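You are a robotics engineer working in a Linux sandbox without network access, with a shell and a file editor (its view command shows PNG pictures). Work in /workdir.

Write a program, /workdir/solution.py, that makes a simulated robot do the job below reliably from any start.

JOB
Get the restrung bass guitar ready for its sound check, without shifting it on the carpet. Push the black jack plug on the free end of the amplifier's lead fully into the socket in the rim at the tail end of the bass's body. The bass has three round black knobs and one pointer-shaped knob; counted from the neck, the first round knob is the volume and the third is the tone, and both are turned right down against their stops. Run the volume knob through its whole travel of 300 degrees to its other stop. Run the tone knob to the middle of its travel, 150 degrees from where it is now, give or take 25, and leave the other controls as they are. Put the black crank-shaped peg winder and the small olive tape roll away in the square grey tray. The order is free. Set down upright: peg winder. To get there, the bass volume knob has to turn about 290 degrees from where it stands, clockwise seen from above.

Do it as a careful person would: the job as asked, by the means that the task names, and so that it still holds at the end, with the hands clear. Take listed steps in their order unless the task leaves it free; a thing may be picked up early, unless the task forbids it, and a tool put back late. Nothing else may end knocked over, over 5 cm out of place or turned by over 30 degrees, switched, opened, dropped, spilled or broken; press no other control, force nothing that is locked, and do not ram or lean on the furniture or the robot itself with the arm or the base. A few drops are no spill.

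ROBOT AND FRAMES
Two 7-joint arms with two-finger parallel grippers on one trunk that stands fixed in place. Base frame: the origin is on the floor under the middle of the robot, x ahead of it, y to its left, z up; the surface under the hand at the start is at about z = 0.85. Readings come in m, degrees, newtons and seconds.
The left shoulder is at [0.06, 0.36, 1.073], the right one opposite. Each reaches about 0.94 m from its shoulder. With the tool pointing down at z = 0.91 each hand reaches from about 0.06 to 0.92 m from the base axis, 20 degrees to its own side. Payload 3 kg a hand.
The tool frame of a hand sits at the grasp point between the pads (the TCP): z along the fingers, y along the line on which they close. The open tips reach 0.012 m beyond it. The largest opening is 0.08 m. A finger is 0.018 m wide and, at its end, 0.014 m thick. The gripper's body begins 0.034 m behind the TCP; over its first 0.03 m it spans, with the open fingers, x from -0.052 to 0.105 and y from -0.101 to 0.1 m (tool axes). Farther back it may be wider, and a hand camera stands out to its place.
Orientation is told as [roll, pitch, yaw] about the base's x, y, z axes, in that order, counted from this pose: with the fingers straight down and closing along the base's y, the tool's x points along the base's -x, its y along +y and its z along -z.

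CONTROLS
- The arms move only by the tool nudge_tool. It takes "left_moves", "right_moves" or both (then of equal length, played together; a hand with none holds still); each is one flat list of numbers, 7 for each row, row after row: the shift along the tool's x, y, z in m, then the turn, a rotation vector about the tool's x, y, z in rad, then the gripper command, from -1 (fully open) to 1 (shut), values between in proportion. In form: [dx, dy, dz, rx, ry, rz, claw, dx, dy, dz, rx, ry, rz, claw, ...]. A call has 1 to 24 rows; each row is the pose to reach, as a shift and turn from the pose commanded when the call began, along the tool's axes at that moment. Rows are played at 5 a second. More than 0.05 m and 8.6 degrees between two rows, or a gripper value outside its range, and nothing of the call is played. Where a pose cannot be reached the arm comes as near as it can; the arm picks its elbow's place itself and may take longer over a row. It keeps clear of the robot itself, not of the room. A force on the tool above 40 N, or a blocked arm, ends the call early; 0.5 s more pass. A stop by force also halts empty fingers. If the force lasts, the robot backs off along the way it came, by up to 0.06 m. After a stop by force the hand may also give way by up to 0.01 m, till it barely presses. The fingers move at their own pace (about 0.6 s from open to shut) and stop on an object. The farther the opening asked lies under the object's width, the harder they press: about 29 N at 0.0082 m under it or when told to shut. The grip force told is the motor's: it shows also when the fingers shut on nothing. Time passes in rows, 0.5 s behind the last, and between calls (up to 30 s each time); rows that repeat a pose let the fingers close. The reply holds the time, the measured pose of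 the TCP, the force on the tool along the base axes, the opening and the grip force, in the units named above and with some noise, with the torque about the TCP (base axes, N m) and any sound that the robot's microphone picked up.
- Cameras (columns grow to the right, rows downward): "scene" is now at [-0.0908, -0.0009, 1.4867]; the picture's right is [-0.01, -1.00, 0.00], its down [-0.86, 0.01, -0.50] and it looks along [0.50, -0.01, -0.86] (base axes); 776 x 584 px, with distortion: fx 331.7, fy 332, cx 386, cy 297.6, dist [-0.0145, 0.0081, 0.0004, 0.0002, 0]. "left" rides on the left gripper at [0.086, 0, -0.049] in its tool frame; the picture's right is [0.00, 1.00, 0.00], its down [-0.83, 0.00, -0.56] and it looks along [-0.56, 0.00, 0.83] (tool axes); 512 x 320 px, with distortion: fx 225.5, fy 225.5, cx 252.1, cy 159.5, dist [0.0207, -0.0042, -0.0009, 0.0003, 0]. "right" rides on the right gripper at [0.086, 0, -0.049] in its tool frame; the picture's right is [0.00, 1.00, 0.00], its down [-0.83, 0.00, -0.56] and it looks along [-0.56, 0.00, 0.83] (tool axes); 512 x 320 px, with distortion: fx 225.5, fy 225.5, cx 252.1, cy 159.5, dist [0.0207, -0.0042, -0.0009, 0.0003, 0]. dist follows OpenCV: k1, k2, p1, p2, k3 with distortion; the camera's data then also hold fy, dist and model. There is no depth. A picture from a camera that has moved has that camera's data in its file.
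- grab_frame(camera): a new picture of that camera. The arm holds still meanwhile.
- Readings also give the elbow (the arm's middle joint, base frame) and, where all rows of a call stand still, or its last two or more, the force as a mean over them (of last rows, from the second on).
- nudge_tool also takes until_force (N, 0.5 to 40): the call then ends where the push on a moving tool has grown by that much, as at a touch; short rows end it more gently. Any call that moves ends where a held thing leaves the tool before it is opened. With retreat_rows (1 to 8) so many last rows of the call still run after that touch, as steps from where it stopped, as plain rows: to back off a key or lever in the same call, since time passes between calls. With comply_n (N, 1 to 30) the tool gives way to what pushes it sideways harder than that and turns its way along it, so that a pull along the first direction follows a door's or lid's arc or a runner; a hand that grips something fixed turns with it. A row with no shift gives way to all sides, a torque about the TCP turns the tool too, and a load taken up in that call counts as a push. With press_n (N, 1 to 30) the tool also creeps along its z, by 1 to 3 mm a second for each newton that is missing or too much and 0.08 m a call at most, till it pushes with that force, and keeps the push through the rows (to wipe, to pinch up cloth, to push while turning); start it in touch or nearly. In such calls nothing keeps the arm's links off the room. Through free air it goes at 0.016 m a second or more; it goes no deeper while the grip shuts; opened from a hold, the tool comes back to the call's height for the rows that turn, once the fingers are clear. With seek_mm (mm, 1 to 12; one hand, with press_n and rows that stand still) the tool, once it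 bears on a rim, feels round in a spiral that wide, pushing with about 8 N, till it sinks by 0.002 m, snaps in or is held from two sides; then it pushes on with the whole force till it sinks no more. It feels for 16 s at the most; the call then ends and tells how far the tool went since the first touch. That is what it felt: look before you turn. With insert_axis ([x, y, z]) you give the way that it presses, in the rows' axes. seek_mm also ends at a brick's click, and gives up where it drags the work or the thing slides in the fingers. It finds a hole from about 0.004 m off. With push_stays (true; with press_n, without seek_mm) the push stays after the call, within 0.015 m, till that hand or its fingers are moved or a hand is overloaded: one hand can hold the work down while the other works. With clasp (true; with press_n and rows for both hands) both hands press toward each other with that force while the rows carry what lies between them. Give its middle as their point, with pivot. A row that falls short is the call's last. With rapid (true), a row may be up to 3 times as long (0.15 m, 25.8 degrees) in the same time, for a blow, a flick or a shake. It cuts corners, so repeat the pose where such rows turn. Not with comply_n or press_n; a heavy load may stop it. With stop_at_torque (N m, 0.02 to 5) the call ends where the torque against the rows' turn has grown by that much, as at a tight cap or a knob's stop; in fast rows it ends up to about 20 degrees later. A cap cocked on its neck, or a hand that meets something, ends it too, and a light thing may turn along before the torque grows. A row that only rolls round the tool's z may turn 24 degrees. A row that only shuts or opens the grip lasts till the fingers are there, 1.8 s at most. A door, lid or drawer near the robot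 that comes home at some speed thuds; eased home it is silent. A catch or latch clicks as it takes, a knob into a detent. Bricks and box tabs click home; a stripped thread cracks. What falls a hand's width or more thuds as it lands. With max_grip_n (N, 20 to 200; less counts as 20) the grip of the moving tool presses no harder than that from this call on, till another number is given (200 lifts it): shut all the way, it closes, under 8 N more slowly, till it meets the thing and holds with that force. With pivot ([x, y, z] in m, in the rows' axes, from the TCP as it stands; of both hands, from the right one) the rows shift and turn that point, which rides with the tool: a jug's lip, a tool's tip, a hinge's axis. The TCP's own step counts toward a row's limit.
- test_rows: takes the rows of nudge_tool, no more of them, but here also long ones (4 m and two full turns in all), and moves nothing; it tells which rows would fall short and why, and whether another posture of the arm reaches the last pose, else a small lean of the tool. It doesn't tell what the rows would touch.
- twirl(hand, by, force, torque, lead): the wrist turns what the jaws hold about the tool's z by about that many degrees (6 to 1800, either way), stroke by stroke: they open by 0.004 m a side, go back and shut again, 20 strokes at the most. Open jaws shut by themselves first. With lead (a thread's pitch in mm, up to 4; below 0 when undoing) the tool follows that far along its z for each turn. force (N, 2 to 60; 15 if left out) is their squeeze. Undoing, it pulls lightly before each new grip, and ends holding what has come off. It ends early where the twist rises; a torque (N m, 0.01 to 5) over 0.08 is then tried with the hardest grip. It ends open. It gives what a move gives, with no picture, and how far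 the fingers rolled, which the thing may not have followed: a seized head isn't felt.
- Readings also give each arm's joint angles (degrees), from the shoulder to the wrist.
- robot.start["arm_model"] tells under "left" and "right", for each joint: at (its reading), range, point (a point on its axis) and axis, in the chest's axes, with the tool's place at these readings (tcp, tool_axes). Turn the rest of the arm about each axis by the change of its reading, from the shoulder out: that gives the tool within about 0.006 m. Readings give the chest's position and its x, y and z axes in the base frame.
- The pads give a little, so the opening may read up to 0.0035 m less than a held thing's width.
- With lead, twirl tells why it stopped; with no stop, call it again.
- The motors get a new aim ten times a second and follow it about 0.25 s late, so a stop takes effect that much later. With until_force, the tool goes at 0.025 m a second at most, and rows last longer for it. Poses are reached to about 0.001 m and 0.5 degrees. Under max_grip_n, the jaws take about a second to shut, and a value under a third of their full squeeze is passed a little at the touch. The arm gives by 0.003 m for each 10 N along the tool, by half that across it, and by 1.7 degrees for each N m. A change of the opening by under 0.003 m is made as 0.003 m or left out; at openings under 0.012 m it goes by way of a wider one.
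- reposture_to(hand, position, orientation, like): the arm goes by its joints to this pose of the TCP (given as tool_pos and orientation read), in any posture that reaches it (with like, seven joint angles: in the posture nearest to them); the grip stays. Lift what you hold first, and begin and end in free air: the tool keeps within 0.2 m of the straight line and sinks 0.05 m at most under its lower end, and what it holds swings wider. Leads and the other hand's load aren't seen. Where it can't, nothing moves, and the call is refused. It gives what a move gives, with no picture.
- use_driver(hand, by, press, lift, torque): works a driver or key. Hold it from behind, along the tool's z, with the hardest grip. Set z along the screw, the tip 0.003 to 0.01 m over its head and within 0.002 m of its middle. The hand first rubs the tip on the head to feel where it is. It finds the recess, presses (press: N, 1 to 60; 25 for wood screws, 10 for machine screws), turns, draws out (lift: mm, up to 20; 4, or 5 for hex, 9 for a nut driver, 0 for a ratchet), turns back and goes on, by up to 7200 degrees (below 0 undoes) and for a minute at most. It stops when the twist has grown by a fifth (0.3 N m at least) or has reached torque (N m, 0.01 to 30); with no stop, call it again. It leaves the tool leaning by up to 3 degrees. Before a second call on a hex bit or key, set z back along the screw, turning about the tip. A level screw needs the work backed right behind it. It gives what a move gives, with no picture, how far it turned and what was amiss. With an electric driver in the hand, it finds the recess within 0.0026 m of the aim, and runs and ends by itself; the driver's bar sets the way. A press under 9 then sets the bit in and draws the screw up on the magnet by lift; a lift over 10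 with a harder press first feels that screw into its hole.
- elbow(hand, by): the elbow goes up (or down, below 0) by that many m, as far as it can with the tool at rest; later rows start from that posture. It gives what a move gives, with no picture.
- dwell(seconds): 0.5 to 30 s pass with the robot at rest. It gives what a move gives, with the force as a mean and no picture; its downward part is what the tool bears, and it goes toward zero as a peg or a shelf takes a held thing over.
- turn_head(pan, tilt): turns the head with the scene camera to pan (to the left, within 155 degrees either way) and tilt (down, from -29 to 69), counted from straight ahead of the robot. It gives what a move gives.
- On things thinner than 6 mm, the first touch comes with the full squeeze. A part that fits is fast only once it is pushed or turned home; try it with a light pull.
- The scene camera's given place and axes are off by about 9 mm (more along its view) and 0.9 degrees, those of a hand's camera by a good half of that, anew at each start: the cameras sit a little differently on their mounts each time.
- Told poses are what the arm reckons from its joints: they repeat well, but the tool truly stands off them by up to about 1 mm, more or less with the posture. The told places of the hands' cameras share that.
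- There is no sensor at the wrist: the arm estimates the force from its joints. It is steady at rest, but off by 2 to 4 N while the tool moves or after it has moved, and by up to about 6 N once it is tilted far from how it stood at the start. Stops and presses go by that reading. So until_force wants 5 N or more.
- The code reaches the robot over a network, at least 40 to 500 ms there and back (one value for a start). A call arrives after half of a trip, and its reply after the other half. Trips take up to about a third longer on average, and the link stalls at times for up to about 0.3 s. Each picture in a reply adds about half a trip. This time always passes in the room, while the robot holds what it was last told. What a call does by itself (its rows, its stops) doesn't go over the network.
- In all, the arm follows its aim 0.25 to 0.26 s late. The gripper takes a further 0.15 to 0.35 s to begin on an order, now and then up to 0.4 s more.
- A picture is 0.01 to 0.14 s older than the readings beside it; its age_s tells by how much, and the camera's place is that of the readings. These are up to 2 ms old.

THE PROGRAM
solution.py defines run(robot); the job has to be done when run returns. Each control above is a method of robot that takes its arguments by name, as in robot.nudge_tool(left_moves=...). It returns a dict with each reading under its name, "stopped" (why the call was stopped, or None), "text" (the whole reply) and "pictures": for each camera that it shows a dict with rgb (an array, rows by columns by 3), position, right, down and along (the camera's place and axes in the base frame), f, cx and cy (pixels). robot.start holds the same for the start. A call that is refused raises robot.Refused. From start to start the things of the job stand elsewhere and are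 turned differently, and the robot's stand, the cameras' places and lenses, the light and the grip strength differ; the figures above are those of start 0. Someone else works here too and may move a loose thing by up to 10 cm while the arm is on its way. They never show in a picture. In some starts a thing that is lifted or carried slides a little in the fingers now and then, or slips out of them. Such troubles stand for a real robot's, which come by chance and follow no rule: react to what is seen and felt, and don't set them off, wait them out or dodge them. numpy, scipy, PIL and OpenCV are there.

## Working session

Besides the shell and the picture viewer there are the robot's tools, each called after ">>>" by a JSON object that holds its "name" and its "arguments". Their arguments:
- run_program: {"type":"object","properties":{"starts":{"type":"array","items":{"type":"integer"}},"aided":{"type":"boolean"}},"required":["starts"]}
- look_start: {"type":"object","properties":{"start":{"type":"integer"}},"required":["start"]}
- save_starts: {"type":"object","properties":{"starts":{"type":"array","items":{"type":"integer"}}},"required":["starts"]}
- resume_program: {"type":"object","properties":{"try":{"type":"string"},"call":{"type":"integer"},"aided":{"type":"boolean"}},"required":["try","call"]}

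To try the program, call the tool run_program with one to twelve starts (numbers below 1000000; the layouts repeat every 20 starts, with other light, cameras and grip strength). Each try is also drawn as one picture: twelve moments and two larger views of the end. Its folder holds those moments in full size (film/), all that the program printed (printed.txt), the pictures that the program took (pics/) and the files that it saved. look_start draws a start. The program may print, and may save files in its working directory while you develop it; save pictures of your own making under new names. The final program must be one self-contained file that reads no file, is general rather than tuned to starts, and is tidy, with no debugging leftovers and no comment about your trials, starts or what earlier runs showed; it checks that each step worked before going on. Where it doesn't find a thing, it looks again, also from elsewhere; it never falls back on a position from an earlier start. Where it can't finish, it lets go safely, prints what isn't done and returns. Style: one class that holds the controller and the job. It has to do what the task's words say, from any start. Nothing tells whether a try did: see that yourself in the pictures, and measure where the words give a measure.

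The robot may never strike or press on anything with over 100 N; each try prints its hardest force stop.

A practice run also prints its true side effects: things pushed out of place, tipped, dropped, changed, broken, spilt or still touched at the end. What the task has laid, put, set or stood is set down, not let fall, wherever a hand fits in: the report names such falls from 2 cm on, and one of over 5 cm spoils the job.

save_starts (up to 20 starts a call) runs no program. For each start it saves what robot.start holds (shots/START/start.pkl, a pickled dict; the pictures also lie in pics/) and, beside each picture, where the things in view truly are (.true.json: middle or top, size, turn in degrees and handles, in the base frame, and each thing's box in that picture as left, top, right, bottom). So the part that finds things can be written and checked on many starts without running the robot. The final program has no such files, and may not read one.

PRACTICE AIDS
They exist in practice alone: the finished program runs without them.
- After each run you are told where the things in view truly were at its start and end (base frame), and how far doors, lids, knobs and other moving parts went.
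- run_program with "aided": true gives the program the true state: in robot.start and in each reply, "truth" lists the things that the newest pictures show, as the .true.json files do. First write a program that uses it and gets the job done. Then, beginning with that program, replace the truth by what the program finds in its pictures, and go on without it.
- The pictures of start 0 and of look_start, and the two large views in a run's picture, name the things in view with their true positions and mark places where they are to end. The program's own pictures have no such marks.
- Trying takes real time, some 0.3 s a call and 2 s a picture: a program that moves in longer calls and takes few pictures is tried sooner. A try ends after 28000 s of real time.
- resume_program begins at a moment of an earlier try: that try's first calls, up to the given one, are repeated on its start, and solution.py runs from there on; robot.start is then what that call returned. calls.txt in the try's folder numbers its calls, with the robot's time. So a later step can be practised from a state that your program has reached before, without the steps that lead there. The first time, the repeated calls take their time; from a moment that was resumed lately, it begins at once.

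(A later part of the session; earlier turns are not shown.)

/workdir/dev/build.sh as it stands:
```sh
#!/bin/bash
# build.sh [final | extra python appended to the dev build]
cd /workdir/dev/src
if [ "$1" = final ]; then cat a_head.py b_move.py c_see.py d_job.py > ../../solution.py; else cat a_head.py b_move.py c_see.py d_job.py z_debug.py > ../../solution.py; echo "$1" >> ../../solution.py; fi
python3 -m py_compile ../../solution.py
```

>>> {"name": "run_program", "arguments": {"starts": [100,101,102,103,104,105,106,107,108,109]}}

```text
start 100: the program ran to its end; ended at 280 s after 133 calls; force stops 0; side effects: none; picture: runs/026_start100/film.png
truly, at the start (base frame, m): black jack plug middle [0.583, -0.4, 0.856], turned -90.0 degrees; bass guitar middle [0.566, 0.244, 0.911], turned 38.0 degrees; bass volume knob middle [0.675, -0.101, 0.904], turned to 0.0 degrees (shut 0.0, open 300.0); bass tone knob middle [0.684, -0.187, 0.898], turned to 0.0 degrees (shut 0.0, open 300.0); peg winder middle [0.498, -0.457, 0.887], turned -111.0 degrees; grey tray top [0.38, -0.478, 0.854], turned -26.0 degrees; olive masking tape roll middle [0.561, -0.729, 0.859], turned 15.0 degrees; pickup selector switch middle [0.508, 0.132, 0.927], turned to 0.0 degrees (shut -22.0, open 22.0); grey tray middle [0.38, -0.478, 0.862], turned -26.0 degrees; bass boost knob middle [0.684, -0.144, 0.901], turned to 20.0 degrees (shut 0.0, open 300.0); instrument lead middle [0.654, -0.419, 0.886]; filter pointer knob middle [0.668, -0.225, 0.894], turned to 135.0 degrees (shut 0.0, open 150.0)
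truly, at the end (base frame, m): black jack plug middle [0.73, -0.257, 0.868], turned 38.0 degrees; bass guitar middle [0.567, 0.244, 0.911], turned 38.0 degrees; bass volume knob middle [0.675, -0.102, 0.904], turned to 299.8 degrees (shut 0.0, open 300.0); bass tone knob middle [0.684, -0.187, 0.898], turned to 150.7 degrees (shut 0.0, open 300.0); peg winder middle [0.381, -0.454, 0.891], turned -27.0 degrees; grey tray top [0.38, -0.478, 0.854], turned -26.0 degrees; olive masking tape roll middle [0.374, -0.492, 0.863], turned 64.0 degrees; filter pointer knob middle [0.667, -0.226, 0.894], turned to 135.0 degrees (shut 0.0, open 150.0); bass boost knob middle [0.684, -0.145, 0.901], turned to 20.0 degrees (shut 0.0, open 300.0); instrument lead middle [0.717, -0.406, 0.887]; contact cleaner can middle [0.929, -0.114, 0.907], turned -70.0 degrees; silver jack plug middle [0.808, -0.576, 1.053], turned -90.0 degrees; purple guitar pick middle [0.943, 0.008, 1.007], turned -90.0 degrees; copper desoldering braid middle [0.843, -0.029, 0.853]; green guitar pick middle [0.93, 0.034, 1.006], turned -70.0 degrees; black guitar pick middle [0.949, 0.026, 1.006], turned 110.0 degrees
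truly, parts that move: bass volume knob turns from 0 (shut) to 300 (open) degrees: 0 at the start, 0 to 299.9 on the way, 299.8 at the end; bass tone knob turns from 0 (shut) to 300 (open) degrees: 0 at the start, 0 to 150.7 on the way, 150.7 at the end; pickup selector switch turns from -22 (shut) to 22 (open) degrees: 0 at the start, 0 to 0 on the way, 0 at the end; bass boost knob turns from 0 (shut) to 300 (open) degrees: 20 at the start, 20 to 20 on the way, 20 at the end; filter pointer knob turns from 0 (shut) to 150 (open) degrees: 135 at the start, 135 to 135 on the way, 135 at the end; amplifier volume knob turns from 0 (shut) to 300 (open) degrees: 0 at the start, 0 to 0 on the way, 0 at the end; amplifier power switch turns from -22 (shut) to 22 (open) degrees: -22 at the start, -22 to -22 on the way, -22 at the end; preamp switch turns from -22 (shut) to 22 (open) degrees: 22 at the start, 22 to 22 on the way, 22 at the end

start 101: the program ran to its end; ended at 298 s after 154 calls; force stops 0; side effects: none; picture: runs/026_start101/film.png
truly, at the start (base frame, m): black jack plug middle [0.583, -0.35, 0.856], turned -90.0 degrees; bass guitar middle [0.566, 0.294, 0.911], turned 38.0 degrees; bass volume knob middle [0.675, -0.051, 0.904], turned to 0.0 degrees (shut 0.0, open 300.0); bass tone knob middle [0.684, -0.137, 0.898], turned to 0.0 degrees (shut 0.0, open 300.0); peg winder middle [0.512, -0.539, 0.887], turned 160.0 degrees; grey tray top [0.361, -0.426, 0.854], turned -16.0 degrees; olive masking tape roll middle [0.609, -0.44, 0.859], turned 68.0 degrees; grey tray middle [0.361, -0.426, 0.862], turned -16.0 degrees; pickup selector switch middle [0.508, 0.182, 0.927], turned to 0.0 degrees (shut -22.0, open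 22.0); instrument lead middle [0.654, -0.369, 0.886]; bass boost knob middle [0.684, -0.094, 0.901], turned to 20.0 degrees (shut 0.0, open 300.0)
truly, at the end (base frame, m): black jack plug middle [0.73, -0.207, 0.868], turned 38.0 degrees; bass guitar middle [0.566, 0.295, 0.911], turned 38.0 degrees; bass volume knob middle [0.675, -0.051, 0.904], turned to 300.0 degrees (shut 0.0, open 300.0); bass tone knob middle [0.684, -0.137, 0.898], turned to 150.9 degrees (shut 0.0, open 300.0); peg winder middle [0.371, -0.446, 0.891], turned 165.0 degrees; grey tray top [0.361, -0.426, 0.854], turned -16.0 degrees; olive masking tape roll middle [0.367, -0.407, 0.863], turned 113.0 degrees; filter pointer knob middle [0.668, -0.175, 0.894], turned to 135.0 degrees (shut 0.0, open 150.0); bass boost knob middle [0.684, -0.094, 0.901], turned to 20.0 degrees (shut 0.0, open 300.0); contact cleaner spray button middle [0.929, -0.064, 0.974], slid to -0.0 (shut 0.0, open 0.003); instrument lead middle [0.718, -0.355, 0.887]; contact cleaner can middle [0.929, -0.064, 0.907], turned -70.0 degrees; purple guitar pick middle [0.943, 0.058, 1.007], turned -90.0 degrees; silver jack plug middle [0.808, -0.526, 1.053], turned -90.0 degrees; copper desoldering braid middle [0.843, 0.021, 0.853]; green guitar pick middle [0.93, 0.084, 1.006], turned -70.0 degrees
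truly, parts that move: bass volume knob turns from 0 (shut) to 300 (open) degrees: 0 at the start, 0 to 300 on the way, 300 at the end; bass tone knob turns from 0 (shut) to 300 (open) degrees: 0 at the start, 0 to 151.1 on the way, 150.9 at the end; pickup selector switch turns from -22 (shut) to 22 (open) degrees: 0 at the start, 0 to 0 on the way, 0 at the end; bass boost knob turns from 0 (shut) to 300 (open) degrees: 20 at the start, 20 to 20 on the way, 20 at the end; amplifier volume knob turns from 0 (shut) to 300 (open) degrees: 0 at the start, 0 to 0 on the way, 0 at the end; filter pointer knob turns from 0 (shut) to 150 (open) degrees: 135 at the start, 135 to 135 on the way, 135 at the end; contact cleaner spray button slides from 0 (shut) to 3 (open) mm: -0 at the start, -0 to -0 on the way, -0 at the end; preamp switch turns from -22 (shut) to 22 (open) degrees: 22 at the start, 22 to 22 on the way, 22 at the end

start 102: the program ran to its end; ended at 222 s after 133 calls; force stops 0; side effects: none; picture: runs/026_start102/film.png
truly, at the start (base frame, m): black jack plug middle [0.633, -0.4, 0.856], turned -90.0 degrees; bass guitar middle [0.617, 0.244, 0.911], turned 38.0 degrees; bass volume knob middle [0.725, -0.102, 0.904], turned to 0.0 degrees (shut 0.0, open 300.0); bass tone knob middle [0.734, -0.187, 0.898], turned to 0.0 degrees (shut 0.0, open 300.0); peg winder middle [0.516, -0.648, 0.887], turned -163.0 degrees; grey tray top [0.485, -0.537, 0.854], turned 37.0 degrees; olive masking tape roll middle [0.401, -0.727, 0.859], turned 46.0 degrees; grey tray middle [0.485, -0.537, 0.862], turned 37.0 degrees; pickup selector switch middle [0.558, 0.132, 0.927], turned to 0.0 degrees (shut -22.0, open 22.0)
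truly, at the end (base frame, m): black jack plug middle [0.78, -0.257, 0.868], turned 38.0 degrees; bass guitar middle [0.616, 0.244, 0.911], turned 38.0 degrees; bass volume knob middle [0.724, -0.102, 0.904], turned to 299.9 degrees (shut 0.0, open 300.0); bass tone knob middle [0.734, -0.187, 0.898], turned to 151.1 degrees (shut 0.0, open 300.0); peg winder middle [0.494, -0.553, 0.891], turned -143.0 degrees; grey tray top [0.485, -0.537, 0.854], turned 37.0 degrees; olive masking tape roll middle [0.476, -0.523, 0.863], turned -8.0 degrees; filter pointer knob middle [0.717, -0.226, 0.894], turned to 135.0 degrees (shut 0.0, open 150.0); bass boost knob middle [0.734, -0.144, 0.901], turned to 20.0 degrees (shut 0.0, open 300.0); contact cleaner spray button middle [0.979, -0.114, 0.974], slid to -0.0 (shut 0.0, open 0.003); instrument lead middle [0.768, -0.405, 0.887]; contact cleaner can middle [0.979, -0.114, 0.907], turned -70.0 degrees; silver jack plug middle [0.858, -0.576, 1.053], turned -90.0 degrees; purple guitar pick middle [0.993, 0.007, 1.007], turned -90.0 degrees; copper desoldering braid middle [0.893, -0.029, 0.853]; green guitar pick middle [0.98, 0.034, 1.006], turned -70.0 degrees
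truly, parts that move: bass volume knob turns from 0 (shut) to 300 (open) degrees: 0 at the start, 0 to 299.9 on the way, 299.9 at the end; bass tone knob turns from 0 (shut) to 300 (open) degrees: 0 at the start, 0 to 151.1 on the way, 151.1 at the end; pickup selector switch turns from -22 (shut) to 22 (open) degrees: 0 at the start, 0 to 0 on the way, 0 at the end; amplifier volume knob turns from 0 (shut) to 300 (open) degrees: 0 at the start, 0 to 0 on the way, 0 at the end; filter pointer knob turns from 0 (shut) to 150 (open) degrees: 135 at the start, 135 to 135 on the way, 135 at the end; bass boost knob turns from 0 (shut) to 300 (open) degrees: 20 at the start, 20 to 20 on the way, 20 at the end; contact cleaner spray button slides from 0 (shut) to 3 (open) mm: -0 at the start, -0 to -0 on the way, -0 at the end; preamp switch turns from -22 (shut) to 22 (open) degrees: 22 at the start, 22 to 22 on the way, 22 at the end

start 103: the program ran to its end; ended at 329 s after 166 calls; force stops 0; side effects: none; picture: runs/026_start103/film.png
truly, at the start (base frame, m): black jack plug middle [0.583, -0.35, 0.856], turned -90.0 degrees; bass guitar middle [0.566, 0.294, 0.911], turned 38.0 degrees; bass volume knob middle [0.675, -0.051, 0.904], turned to 0.0 degrees (shut 0.0, open 300.0); bass tone knob middle [0.684, -0.137, 0.898], turned to 0.0 degrees (shut 0.0, open 300.0); peg winder middle [0.458, -0.418, 0.887], turned 8.0 degrees; grey tray top [0.388, -0.522, 0.854], turned -80.0 degrees; olive masking tape roll middle [0.59, -0.652, 0.859], turned 79.0 degrees; silver jack plug middle [0.808, -0.526, 1.053], turned -90.0 degrees; grey tray middle [0.388, -0.522, 0.862], turned -80.0 degrees; pot nut spanner middle [0.58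, -0.525, 0.851], turned -88.0 degrees; amplifier volume knob middle [0.82, -0.572, 1.053], turned to 0.0 degrees (shut 0.0, open 300.0); pickup selector switch middle [0.508, 0.182, 0.927], turned to 0.0 degrees (shut -22.0, open 22.0); orange guitar pick middle [0.628, -0.515, 0.851], turned -121.0 degrees; instrument lead middle [0.654, -0.369, 0.886]; white guitar pick middle [0.628, -0.555, 0.851], turned -85.0 degrees; bass boost knob middle [0.684, -0.094, 0.901], turned to 20.0 degrees (shut 0.0, open 300.0)
truly, at the end (base frame, m): black jack plug middle [0.729, -0.207, 0.868], turned 38.0 degrees; bass guitar middle [0.566, 0.294, 0.911], turned 38.0 degrees; bass volume knob middle [0.674, -0.052, 0.904], turned to 298.8 degrees (shut 0.0, open 300.0); bass tone knob middle [0.683, -0.137, 0.898], turned to 151.5 degrees (shut 0.0, open 300.0); peg winder middle [0.403, -0.506, 0.891], turned -50.0 degrees; grey tray top [0.388, -0.522, 0.854], turned -80.0 degrees; olive masking tape roll middle [0.375, -0.525, 0.863], turned 75.0 degrees; filter pointer knob middle [0.667, -0.176, 0.894], turned to 135.0 degrees (shut 0.0, open 150.0); bass boost knob middle [0.683, -0.095, 0.901], turned to 20.0 degrees (shut 0.0, open 300.0); instrument lead middle [0.717, -0.356, 0.887]; contact cleaner can middle [0.929, -0.064, 0.907], turned -70.0 degrees; silver jack plug middle [0.808, -0.526, 1.053], turned -90.0 degrees; purple guitar pick middle [0.943, 0.058, 1.007], turned -90.0 degrees; copper desoldering braid middle [0.843, 0.021, 0.853]; black guitar pick middle [0.949, 0.076, 1.006], turned 110.0 degrees; green guitar pick middle [0.93, 0.084, 1.006], turned -70.0 degrees
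truly, parts that move: bass volume knob turns from 0 (shut) to 300 (open) degrees: 0 at the start, 0 to 298.8 on the way, 298.8 at the end; bass tone knob turns from 0 (shut) to 300 (open) degrees: 0 at the start, 0 to 151.5 on the way, 151.5 at the end; amplifier volume knob turns from 0 (shut) to 300 (open) degrees: 0 at the start, 0 to 0 on the way, 0 at the end; pickup selector switch turns from -22 (shut) to 22 (open) degrees: 0 at the start, 0 to 0 on the way, 0 at the end; bass boost knob turns from 0 (shut) to 300 (open) degrees: 20 at the start, 20 to 20 on the way, 20 at the end; amplifier power switch turns from -22 (shut) to 22 (open) degrees: -22 at the start, -22 to -22 on the way, -22 at the end; filter pointer knob turns from 0 (shut) to 150 (open) degrees: 135 at the start, 135 to 135 on the way, 135 at the end; preamp switch turns from -22 (shut) to 22 (open) degrees: 22 at the start, 22 to 22 on the way, 22 at the end

start 104: the program ran to its end; ended at 306 s after 163 calls; force stops 0; side effects: none; picture: runs/026_start104/film.png
truly, at the start (base frame, m): black jack plug middle [0.633, -0.4, 0.856], turned -90.0 degrees; bass guitar middle [0.617, 0.244, 0.911], turned 38.0 degrees; bass volume knob middle [0.725, -0.102, 0.904], turned to 0.0 degrees (shut 0.0, open 300.0); bass tone knob middle [0.734, -0.187, 0.898], turned to 0.0 degrees (shut 0.0, open 300.0); peg winder middle [0.408, -0.469, 0.887], turned -141.0 degrees; grey tray top [0.466, -0.603, 0.854], turned 130.0 degrees; olive masking tape roll middle [0.451, -0.77, 0.859], turned -168.0 degrees; pickup selector switch middle [0.558, 0.132, 0.927], turned to 0.0 degrees (shut -22.0, open 22.0); grey tray middle [0.466, -0.603, 0.862], turned 130.0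 degrees
truly, at the end (base frame, m): black jack plug middle [0.779, -0.257, 0.868], turned 38.0 degrees; bass guitar middle [0.616, 0.244, 0.911], turned 38.0 degrees; bass volume knob middle [0.724, -0.102, 0.904], turned to 300.0 degrees (shut 0.0, open 300.0); bass tone knob middle [0.733, -0.188, 0.898], turned to 152.4 degrees (shut 0.0, open 300.0); peg winder middle [0.484, -0.591, 0.891], turned -52.0 degrees; grey tray top [0.466, -0.603, 0.854], turned 130.0 degrees; olive masking tape roll middle [0.455, -0.612, 0.863], turned -128.0 degrees; filter pointer knob middle [0.716, -0.226, 0.894], turned to 135.0 degrees (shut 0.0, open 150.0); bass boost knob middle [0.733, -0.145, 0.901], turned to 20.0 degrees (shut 0.0, open 300.0); instrument lead middle [0.767, -0.405, 0.887]; contact cleaner can middle [0.979, -0.114, 0.907], turned -70.0 degrees; silver jack plug middle [0.858, -0.576, 1.053], turned -90.0 degrees; purple guitar pick middle [0.993, 0.007, 1.007], turned -90.0 degrees; copper desoldering braid middle [0.893, -0.029, 0.853]; green guitar pick middle [0.98, 0.034, 1.006], turned -70.0 degrees; black guitar pick middle [0.999, 0.025, 1.006], turned 110.0 degrees
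truly, parts that move: bass volume knob turns from 0 (shut) to 300 (open) degrees: 0 at the start, 0 to 300 on the way, 300 at the end; bass tone knob turns from 0 (shut) to 300 (open) degrees: 0 at the start, 0 to 162.3 on the way, 152.4 at the end; pickup selector switch turns from -22 (shut) to 22 (open) degrees: 0 at the start, 0 to 0 on the way, 0 at the end; amplifier volume knob turns from 0 (shut) to 300 (open) degrees: 0 at the start, 0 to 0 on the way, 0 at the end; filter pointer knob turns from 0 (shut) to 150 (open) degrees: 135 at the start, 135 to 135 on the way, 135 at the end; bass boost knob turns from 0 (shut) to 300 (open) degrees: 20 at the start, 20 to 20 on the way, 20 at the end; preamp switch turns from -22 (shut) to 22 (open) degrees: 22 at the start, 22 to 22 on the way, 22 at the end

start 105: the program ran to its end; ended at 296 s after 154 calls; force stops 0; side effects: none; picture: runs/026_start105/film.png
truly, at the start (base frame, m): black jack plug middle [0.633, -0.35, 0.856], turned -90.0 degrees; bass guitar middle [0.617, 0.294, 0.911], turned 38.0 degrees; bass volume knob middle [0.725, -0.052, 0.904], turned to 0.0 degrees (shut 0.0, open 300.0); bass tone knob middle [0.734, -0.137, 0.898], turned to 0.0 degrees (shut 0.0, open 300.0); peg winder middle [0.42, -0.411, 0.887], turned -122.0 degrees; grey tray top [0.583, -0.695, 0.854], turned -89.0 degrees; olive masking tape roll middle [0.483, -0.668, 0.859], turned 93.0 degrees; pickup selector switch middle [0.558, 0.182, 0.927], turned to 0.0 degrees (shut -22.0, open 22.0)
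truly, at the end (base frame, m): black jack plug middle [0.779, -0.207, 0.868], turned 38.0 degrees; bass guitar middle [0.616, 0.294, 0.911], turned 38.0 degrees; bass volume knob middle [0.724, -0.052, 0.904], turned to 300.0 degrees (shut 0.0, open 300.0); bass tone knob middle [0.733, -0.137, 0.898], turned to 151.1 degrees (shut 0.0, open 300.0); peg winder middle [0.607, -0.703, 0.891], turned -91.0 degrees; grey tray top [0.583, -0.695, 0.854], turned -89.0 degrees; olive masking tape roll middle [0.569, -0.694, 0.863], turned 79.0 degrees; filter pointer knob middle [0.717, -0.176, 0.894], turned to 135.0 degrees (shut 0.0, open 150.0); bass boost knob middle [0.733, -0.095, 0.901], turned to 20.0 degrees (shut 0.0, open 300.0); instrument lead middle [0.767, -0.355, 0.887]; contact cleaner can middle [0.979, -0.064, 0.907], turned -70.0 degrees; silver jack plug middle [0.858, -0.526, 1.053], turned -90.0 degrees; purple guitar pick middle [0.993, 0.057, 1.007], turned -90.0 degrees; copper desoldering braid middle [0.893, 0.021, 0.853]; green guitar pick middle [0.98, 0.084, 1.006], turned -70.0 degrees; black guitar pick middle [0.999, 0.075, 1.006], turned 110.0 degrees
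truly, parts that move: bass volume knob turns from 0 (shut) to 300 (open) degrees: 0 at the start, 0 to 300 on the way, 300 at the end; bass tone knob turns from 0 (shut) to 300 (open) degrees: 0 at the start, 0 to 151.1 on the way, 151.1 at the end; pickup selector switch turns from -22 (shut) to 22 (open) degrees: 0 at the start, 0 to 0 on the way, 0 at the end; amplifier volume knob turns from 0 (shut) to 300 (open) degrees: 0 at the start, 0 to 0 on the way, 0 at the end; filter pointer knob turns from 0 (shut) to 150 (open) degrees: 135 at the start, 135 to 135 on the way, 135 at the end; bass boost knob turns from 0 (shut) to 300 (open) degrees: 20 at the start, 20 to 20 on the way, 20 at the end; preamp switch turns from -22 (shut) to 22 (open) degrees: 22 at the start, 22 to 22 on the way, 22 at the end

start 106: the program ran to its end; ended at 227 s after 138 calls; force stops 0; side effects: none; picture: runs/026_start106/film.png
truly, at the start (base frame, m): black jack plug middle [0.633, -0.4, 0.856], turned -90.0 degrees; bass guitar middle [0.617, 0.244, 0.911], turned 38.0 degrees; bass volume knob middle [0.725, -0.102, 0.904], turned to 0.0 degrees (shut 0.0, open 300.0); bass tone knob middle [0.734, -0.187, 0.898], turned to 0.0 degrees (shut 0.0, open 300.0); peg winder middle [0.5, -0.444, 0.887], turned 60.0 degrees; grey tray top [0.404, -0.719, 0.854], turned -150.0 degrees; olive masking tape roll middle [0.66, -0.655, 0.859], turned 83.0 degrees; pickup selector switch middle [0.558, 0.132, 0.927], turned to 0.0 degrees (shut -22.0, open 22.0)
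truly, at the end (base frame, m): black jack plug middle [0.78, -0.257, 0.868], turned 38.0 degrees; bass guitar middle [0.616, 0.244, 0.911], turned 38.0 degrees; bass volume knob middle [0.724, -0.101, 0.904], turned to 299.9 degrees (shut 0.0, open 300.0); bass tone knob middle [0.734, -0.187, 0.898], turned to 151.0 degrees (shut 0.0, open 300.0); peg winder middle [0.421, -0.729, 0.891], turned 46.0 degrees; olive masking tape roll middle [0.393, -0.703, 0.863], turned 7.0 degrees; filter pointer knob middle [0.717, -0.225, 0.894], turned to 135.0 degrees (shut 0.0, open 150.0); bass boost knob middle [0.734, -0.144, 0.901], turned to 20.0 degrees (shut 0.0, open 300.0); contact cleaner spray button middle [0.979, -0.114, 0.974], slid to -0.0 (shut 0.0, open 0.003); instrument lead middle [0.767, -0.405, 0.887]; contact cleaner can middle [0.979, -0.114, 0.907], turned -70.0 degrees; silver jack plug middle [0.858, -0.576, 1.053], turned -90.0 degrees; purple guitar pick middle [0.993, 0.007, 1.007], turned -90.0 degrees; copper desoldering braid middle [0.893, -0.029, 0.853]; green guitar pick middle [0.98, 0.034, 1.006], turned -70.0 degrees; black guitar pick middle [0.999, 0.025, 1.006], turned 110.0 degrees
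truly, parts that move: bass volume knob turns from 0 (shut) to 300 (open) degrees: 0 at the start, 0 to 300 on the way, 299.9 at the end; bass tone knob turns from 0 (shut) to 300 (open) degrees: 0 at the start, 0 to 151 on the way, 151 at the end; pickup selector switch turns from -22 (shut) to 22 (open) degrees: 0 at the start, 0 to 0 on the way, 0 at the end; amplifier volume knob turns from 0 (shut) to 300 (open) degrees: 0 at the start, 0 to 0 on the way, 0 at the end; filter pointer knob turns from 0 (shut) to 150 (open) degrees: 135 at the start, 135 to 135 on the way, 135 at the end; bass boost knob turns from 0 (shut) to 300 (open) degrees: 20 at the start, 20 to 20 on the way, 20 at the end; contact cleaner spray button slides from 0 (shut) to 3 (open) mm: -0 at the start, -0 to -0 on the way, -0 at the end; preamp switch turns from -22 (shut) to 22 (open) degrees: 22 at the start, 22 to 22 on the way, 22 at the end

start 107: the program ran to its end; ended at 306 s after 152 calls; force stops 0; side effects: none; picture: runs/026_start107/film.png
truly, at the start (base frame, m): black jack plug middle [0.633, -0.4, 0.856], turned -90.0 degrees; bass guitar middle [0.617, 0.244, 0.911], turned 38.0 degrees; bass volume knob middle [0.725, -0.102, 0.904], turned to 0.0 degrees (shut 0.0, open 300.0); bass tone knob middle [0.734, -0.187, 0.898], turned to 0.0 degrees (shut 0.0, open 300.0); peg winder middle [0.526, -0.46, 0.887], turned -123.0 degrees; grey tray top [0.5, -0.775, 0.854], turned -170.0 degrees; olive masking tape roll middle [0.786, -0.748, 0.859], turned 141.0 degrees
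truly, at the end (base frame, m): black jack plug middle [0.78, -0.257, 0.868], turned 38.0 degrees; bass guitar middle [0.617, 0.245, 0.911], turned 38.0 degrees; bass volume knob middle [0.725, -0.101, 0.904], turned to 300.0 degrees (shut 0.0, open 300.0); bass tone knob middle [0.734, -0.187, 0.898], turned to 150.4 degrees (shut 0.0, open 300.0); peg winder middle [0.517, -0.788, 0.891], turned -141.0 degrees; olive masking tape roll middle [0.497, -0.756, 0.863], turned 43.0 degrees; filter pointer knob middle [0.717, -0.225, 0.894], turned to 135.0 degrees (shut 0.0, open 150.0); bass boost knob middle [0.734, -0.144, 0.901], turned to 20.0 degrees (shut 0.0, open 300.0); contact cleaner spray button middle [0.979, -0.114, 0.974], slid to -0.0 (shut 0.0, open 0.003); instrument lead middle [0.767, -0.41, 0.887]; contact cleaner can middle [0.979, -0.114, 0.907], turned -70.0 degrees; silver jack plug middle [0.858, -0.576, 1.053], turned -90.0 degrees; purple guitar pick middle [0.993, 0.007, 1.007], turned -90.0 degrees; copper desoldering braid middle [0.893, -0.029, 0.853]; green guitar pick middle [0.98, 0.034, 1.006], turned -70.0 degrees; black guitar pick middle [0.999, 0.025, 1.006], turned 110.0 degrees
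truly, parts that move: bass volume knob turns from 0 (shut) to 300 (open) degrees: 0 at the start, 0 to 300 on the way, 300 at the end; bass tone knob turns from 0 (shut) to 300 (open) degrees: 0 at the start, 0 to 150.4 on the way, 150.4 at the end; amplifier volume knob turns from 0 (shut) to 300 (open) degrees: 0 at the start, 0 to 0 on the way, 0 at the end; filter pointer knob turns from 0 (shut) to 150 (open) degrees: 135 at the start, 135 to 135 on the way, 135 at the end; bass boost knob turns from 0 (shut) to 300 (open) degrees: 20 at the start, 20 to 20 on the way, 20 at the end; pickup selector switch turns from -22 (shut) to 22 (open) degrees: 0 at the start, 0 to 0 on the way, 0 at the end; preamp switch turns from -22 (shut) to 22 (open) degrees: 22 at the start, 22 to 22 on the way, 22 at the end; contact cleaner spray button slides from 0 (shut) to 3 (open) mm: -0 at the start, -0 to -0 on the way, -0 at the end

start 108: the program ran to its end; ended at 258 s after 158 calls; force stops 0; side effects: none; picture: runs/026_start108/film.png
truly, at the start (base frame, m): black jack plug middle [0.583, -0.4, 0.856], turned -90.0 degrees; bass guitar middle [0.567, 0.244, 0.911], turned 38.0 degrees; bass volume knob middle [0.675, -0.102, 0.904], turned to 0.0 degrees (shut 0.0, open 300.0); bass tone knob middle [0.684, -0.187, 0.898], turned to 0.0 degrees (shut 0.0, open 300.0); peg winder middle [0.662, -0.442, 0.887], turned 68.0 degrees; grey tray top [0.455, -0.724, 0.854], turned -27.0 degrees; olive masking tape roll middle [0.54, -0.62, 0.859], turned 107.0 degrees; pickup selector switch middle [0.508, 0.132, 0.927], turned to 0.0 degrees (shut -22.0, open 22.0); bass boost knob middle [0.684, -0.145, 0.901], turned to 20.0 degrees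 (shut 0.0, open 300.0); filter pointer knob middle [0.668, -0.226, 0.894], turned to 135.0 degrees (shut 0.0, open 150.0); yoghurt cup middle [0.791, 0.099, 0.877], turned -15.0 degrees; green guitar pick middle [0.93, 0.034, 1.006], turned -70.0 degrees; purple guitar pick middle [0.943, 0.007, 1.007], turned -90.0 degrees
truly, at the end (base frame, m): black jack plug middle [0.73, -0.257, 0.868], turned 38.0 degrees; bass guitar middle [0.567, 0.244, 0.911], turned 38.0 degrees; bass volume knob middle [0.675, -0.101, 0.904], turned to 299.0 degrees (shut 0.0, open 300.0); bass tone knob middle [0.684, -0.187, 0.898], turned to 150.8 degrees (shut 0.0, open 300.0); peg winder middle [0.47, -0.712, 0.891], turned 137.0 degrees; grey tray top [0.455, -0.724, 0.854], turned -27.0 degrees; filter pointer knob middle [0.667, -0.225, 0.894], turned to 135.0 degrees (shut 0.0, open 150.0); bass boost knob middle [0.684, -0.144, 0.901], turned to 20.0 degrees (shut 0.0, open 300.0); instrument lead middle [0.718, -0.406, 0.887]; contact cleaner can middle [0.929, -0.114, 0.907], turned -70.0 degrees; silver jack plug middle [0.808, -0.576, 1.053], turned -90.0 degrees; purple guitar pick middle [0.943, 0.007, 1.007], turned -90.0 degrees; copper desoldering braid middle [0.843, -0.029, 0.853]; black guitar pick middle [0.949, 0.025, 1.006], turned 110.0 degrees; green guitar pick middle [0.93, 0.034, 1.006], turned -70.0 degrees; desoldering wick spool middle [0.924, -0.047, 0.867], turned 40.0 degrees
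truly, parts that move: bass volume knob turns from 0 (shut) to 300 (open) degrees: 0 at the start, 0 to 300 on the way, 299 at the end; bass tone knob turns from 0 (shut) to 300 (open) degrees: 0 at the start, 0 to 150.8 on the way, 150.8 at the end; pickup selector switch turns from -22 (shut) to 22 (open) degrees: 0 at the start, 0 to 0 on the way, 0 at the end; bass boost knob turns from 0 (shut) to 300 (open) degrees: 20 at the start, 20 to 20 on the way, 20 at the end; filter pointer knob turns from 0 (shut) to 150 (open) degrees: 135 at the start, 135 to 135 on the way, 135 at the end; amplifier volume knob turns from 0 (shut) to 300 (open) degrees: 0 at the start, 0 to 0 on the way, 0 at the end; preamp switch turns from -22 (shut) to 22 (open) degrees: 22 at the start, 22 to 22 on the way, 22 at the end

start 109: the program ran to its end; ended at 259 s after 133 calls; force stops 0; side effects: none; picture: runs/026_start109/film.png
truly, at the start (base frame, m): black jack plug middle [0.633, -0.4, 0.856], turned -90.0 degrees; bass guitar middle [0.617, 0.244, 0.911], turned 38.0 degrees; bass volume knob middle [0.725, -0.102, 0.904], turned to 0.0 degrees (shut 0.0, open 300.0); bass tone knob middle [0.734, -0.187, 0.898], turned to 0.0 degrees (shut 0.0, open 300.0); peg winder middle [0.697, -0.486, 0.887], turned 5.0 degrees; grey tray top [0.403, -0.74, 0.854], turned 148.0 degrees; olive masking tape roll middle [0.477, -0.469, 0.859], turned 154.0 degrees; pickup selector switch middle [0.558, 0.132, 0.927], turned to 0.0 degrees (shut -22.0, open 22.0); bass boost knob middle [0.734, -0.145, 0.901], turned to 20.0 degrees (shut 0.0, open 300.0); instrument lead middle [0.704, -0.419, 0.886]; pot nut spanner middle [0.63, -0.575, 0.851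], turned -88.0 degrees; filter pointer knob middle [0.718, -0.226, 0.894], turned to 135.0 degrees (shut 0.0, open 150.0); orange guitar pick middle [0.678, -0.565, 0.851], turned -122.0 degrees
truly, at the end (base frame, m): black jack plug middle [0.779, -0.257, 0.868], turned 38.0 degrees; bass guitar middle [0.616, 0.244, 0.911], turned 38.0 degrees; bass volume knob middle [0.724, -0.102, 0.904], turned to 299.7 degrees (shut 0.0, open 300.0); bass tone knob middle [0.733, -0.187, 0.898], turned to 152.0 degrees (shut 0.0, open 300.0); peg winder middle [0.402, -0.756, 0.891], turned -17.0 degrees; filter pointer knob middle [0.716, -0.226, 0.894], turned to 135.0 degrees (shut 0.0, open 150.0); bass boost knob middle [0.733, -0.145, 0.901], turned to 20.0 degrees (shut 0.0, open 300.0); instrument lead middle [0.767, -0.405, 0.887]; contact cleaner can middle [0.979, -0.114, 0.907], turned -70.0 degrees; silver jack plug middle [0.858, -0.576, 1.053], turned -90.0 degrees; purple guitar pick middle [0.993, 0.007, 1.007], turned -90.0 degrees; copper desoldering braid middle [0.893, -0.029, 0.853]; green guitar pick middle [0.98, 0.034, 1.006], turned -70.0 degrees; black guitar pick middle [0.999, 0.025, 1.006], turned 110.0 degrees; desoldering wick spool middle [0.974, -0.047, 0.867], turned 40.0 degrees; solder spool middle [0.886, 0.058, 0.874], turned -10.0 degrees
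truly, parts that move: bass volume knob turns from 0 (shut) to 300 (open) degrees: 0 at the start, 0 to 299.7 on the way, 299.7 at the end; bass tone knob turns from 0 (shut) to 300 (open) degrees: 0 at the start, 0 to 152.1 on the way, 152 at the end; pickup selector switch turns from -22 (shut) to 22 (open) degrees: 0 at the start, 0 to 0 on the way, 0 at the end; bass boost knob turns from 0 (shut) to 300 (open) degrees: 20 at the start, 20 to 20 on the way, 20 at the end; filter pointer knob turns from 0 (shut) to 150 (open) degrees: 135 at the start, 135 to 135 on the way, 135 at the end; amplifier volume knob turns from 0 (shut) to 300 (open) degrees: 0 at the start, 0 to 0 on the way, 0 at the end; preamp switch turns from -22 (shut) to 22 (open) degrees: 22 at the start, 22 to 22 on the way, 22 at the end
```

```bash
cd /workdir/runs; cat 026_start10*/printed.txt | head; ls 026_start104; sed -n '1,6p' 026_start104/calls.txt | cut -c1-250; cd ../dev; cat > calls.py <<'EOF'
import sys,re
for run in sys.argv[1:]:
    out=''
    for l in open(f'/workdir/runs/{run}/calls.txt'):
        c='.' if 'nudge' in l else 'P' if 'grab' in l else 't' if 'test_rows' in l else '?'
        if 'stop_at_torque' in l: c='S'
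        elif 'max_grip_n' in l: c='G'
        elif 'press_n' in l: c='!'
        elif 'until_force' in l: c='u'
        elif 'left_moves' in l: c='l'
        out+=c
    print(run[-3:],out)
EOF
python3 calls.py $(cd ../runs; ls -d 026_*)
```

```text
calls.txt
film
film.png
pics
printed.txt
solution.py
1 2.6 s nudge_tool
2 4.4 s nudge_tool
3 4.6 s grab_frame
4 6.7 s nudge_tool
5 7.0 s grab_frame
6 10.5 s nudge_tool
100 ..P.P.P.P.Pt.P.P...t.P......P.Pt.P.P...t.P......P.P.P..P.....................................P..P.P..P..P.P..P.P...............P.P...
101 ..P.P.P.P.Pt.P.P...t.P......P.Pt.P.P...t.P......P.P.P..P.....................................P..P.................P..P.P..P..P.P..P.P...............P.P...
102 ..P.P.P.P.Pt.P.P...t.P......P.Pt.P.P...t.P......P.P.P..P.....................................P..P.P..P..P.P..P.P...............P.P...
103 ..P.P.P.P.Pt.P.P...t.P......P.Pt.P.P...t.P......P.P.P..P.....................................P..P.P..P..P.P..P.P...................P..P..P.P..P.P...............P.P...
104 ..P.P.P.P.Pt.P.P...t.P......P.Pt.P.P...t.P......P.P.P..P.....................................P..P..........................P..P.P..P..P.P..P.P...............P.P...
105 ..P.P.P.P.Pt.P.P...t.P......P.Pt.P.P...t.P......P.P.P..P.....................................P..P.P..P..P.P..P.P.......P..P..P.P..P.P...............P.P...
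106 ..P.P.P.P.Pt.P.P...t.P......P.Pt.P.P...t.P......P.P.P..P..........................................P..P.P..P..P.P..P.P...............P.P...
107 ..P.P.P.P.Pt.P.P...t.t.....P.Pt.P.P...t.P......P.Pt.P.P...t.P......P.P.P..P.....................................P..P.P..P..P.P..P.P...............P.P...
108 ..P.P.P.P.Pt.P.P...t.....P.Pt.P.P...t.P......P.Pt.P.P...t.P......P.P.P..P.............................................P..P.P..P..P.P..P.P...............P.P...
109 ..P.P.P.P.Pt.P.P...t.P......P.Pt.P.P...t.P......P.P.P..P.....................................P..P.P..P..P.P..P.P...............P.P...
```

```bash
cd /workdir/dev; cp ../solution.py /workdir/dev/final_026.py
python3 - <<'EOF'
import cv2,glob,numpy as np
ims=[]
for s,k in ((108,22),(109,15)):
    fs=sorted(glob.glob(f'/workdir/runs/026_start{s}/pics/*_right.png')); print(len(fs))
    ims.append(np.hstack([cv2.imread(fs[k-1 if s==109 else k-3]),cv2.imread(fs[k-1 if s==109 else k-3])[:,:0],cv2.imread(fs[k if s==109 else k-2])]))
cv2.imwrite('/tmp/m.png',np.vstack(ims))
EOF
./build.sh
```

```text
32
28
```

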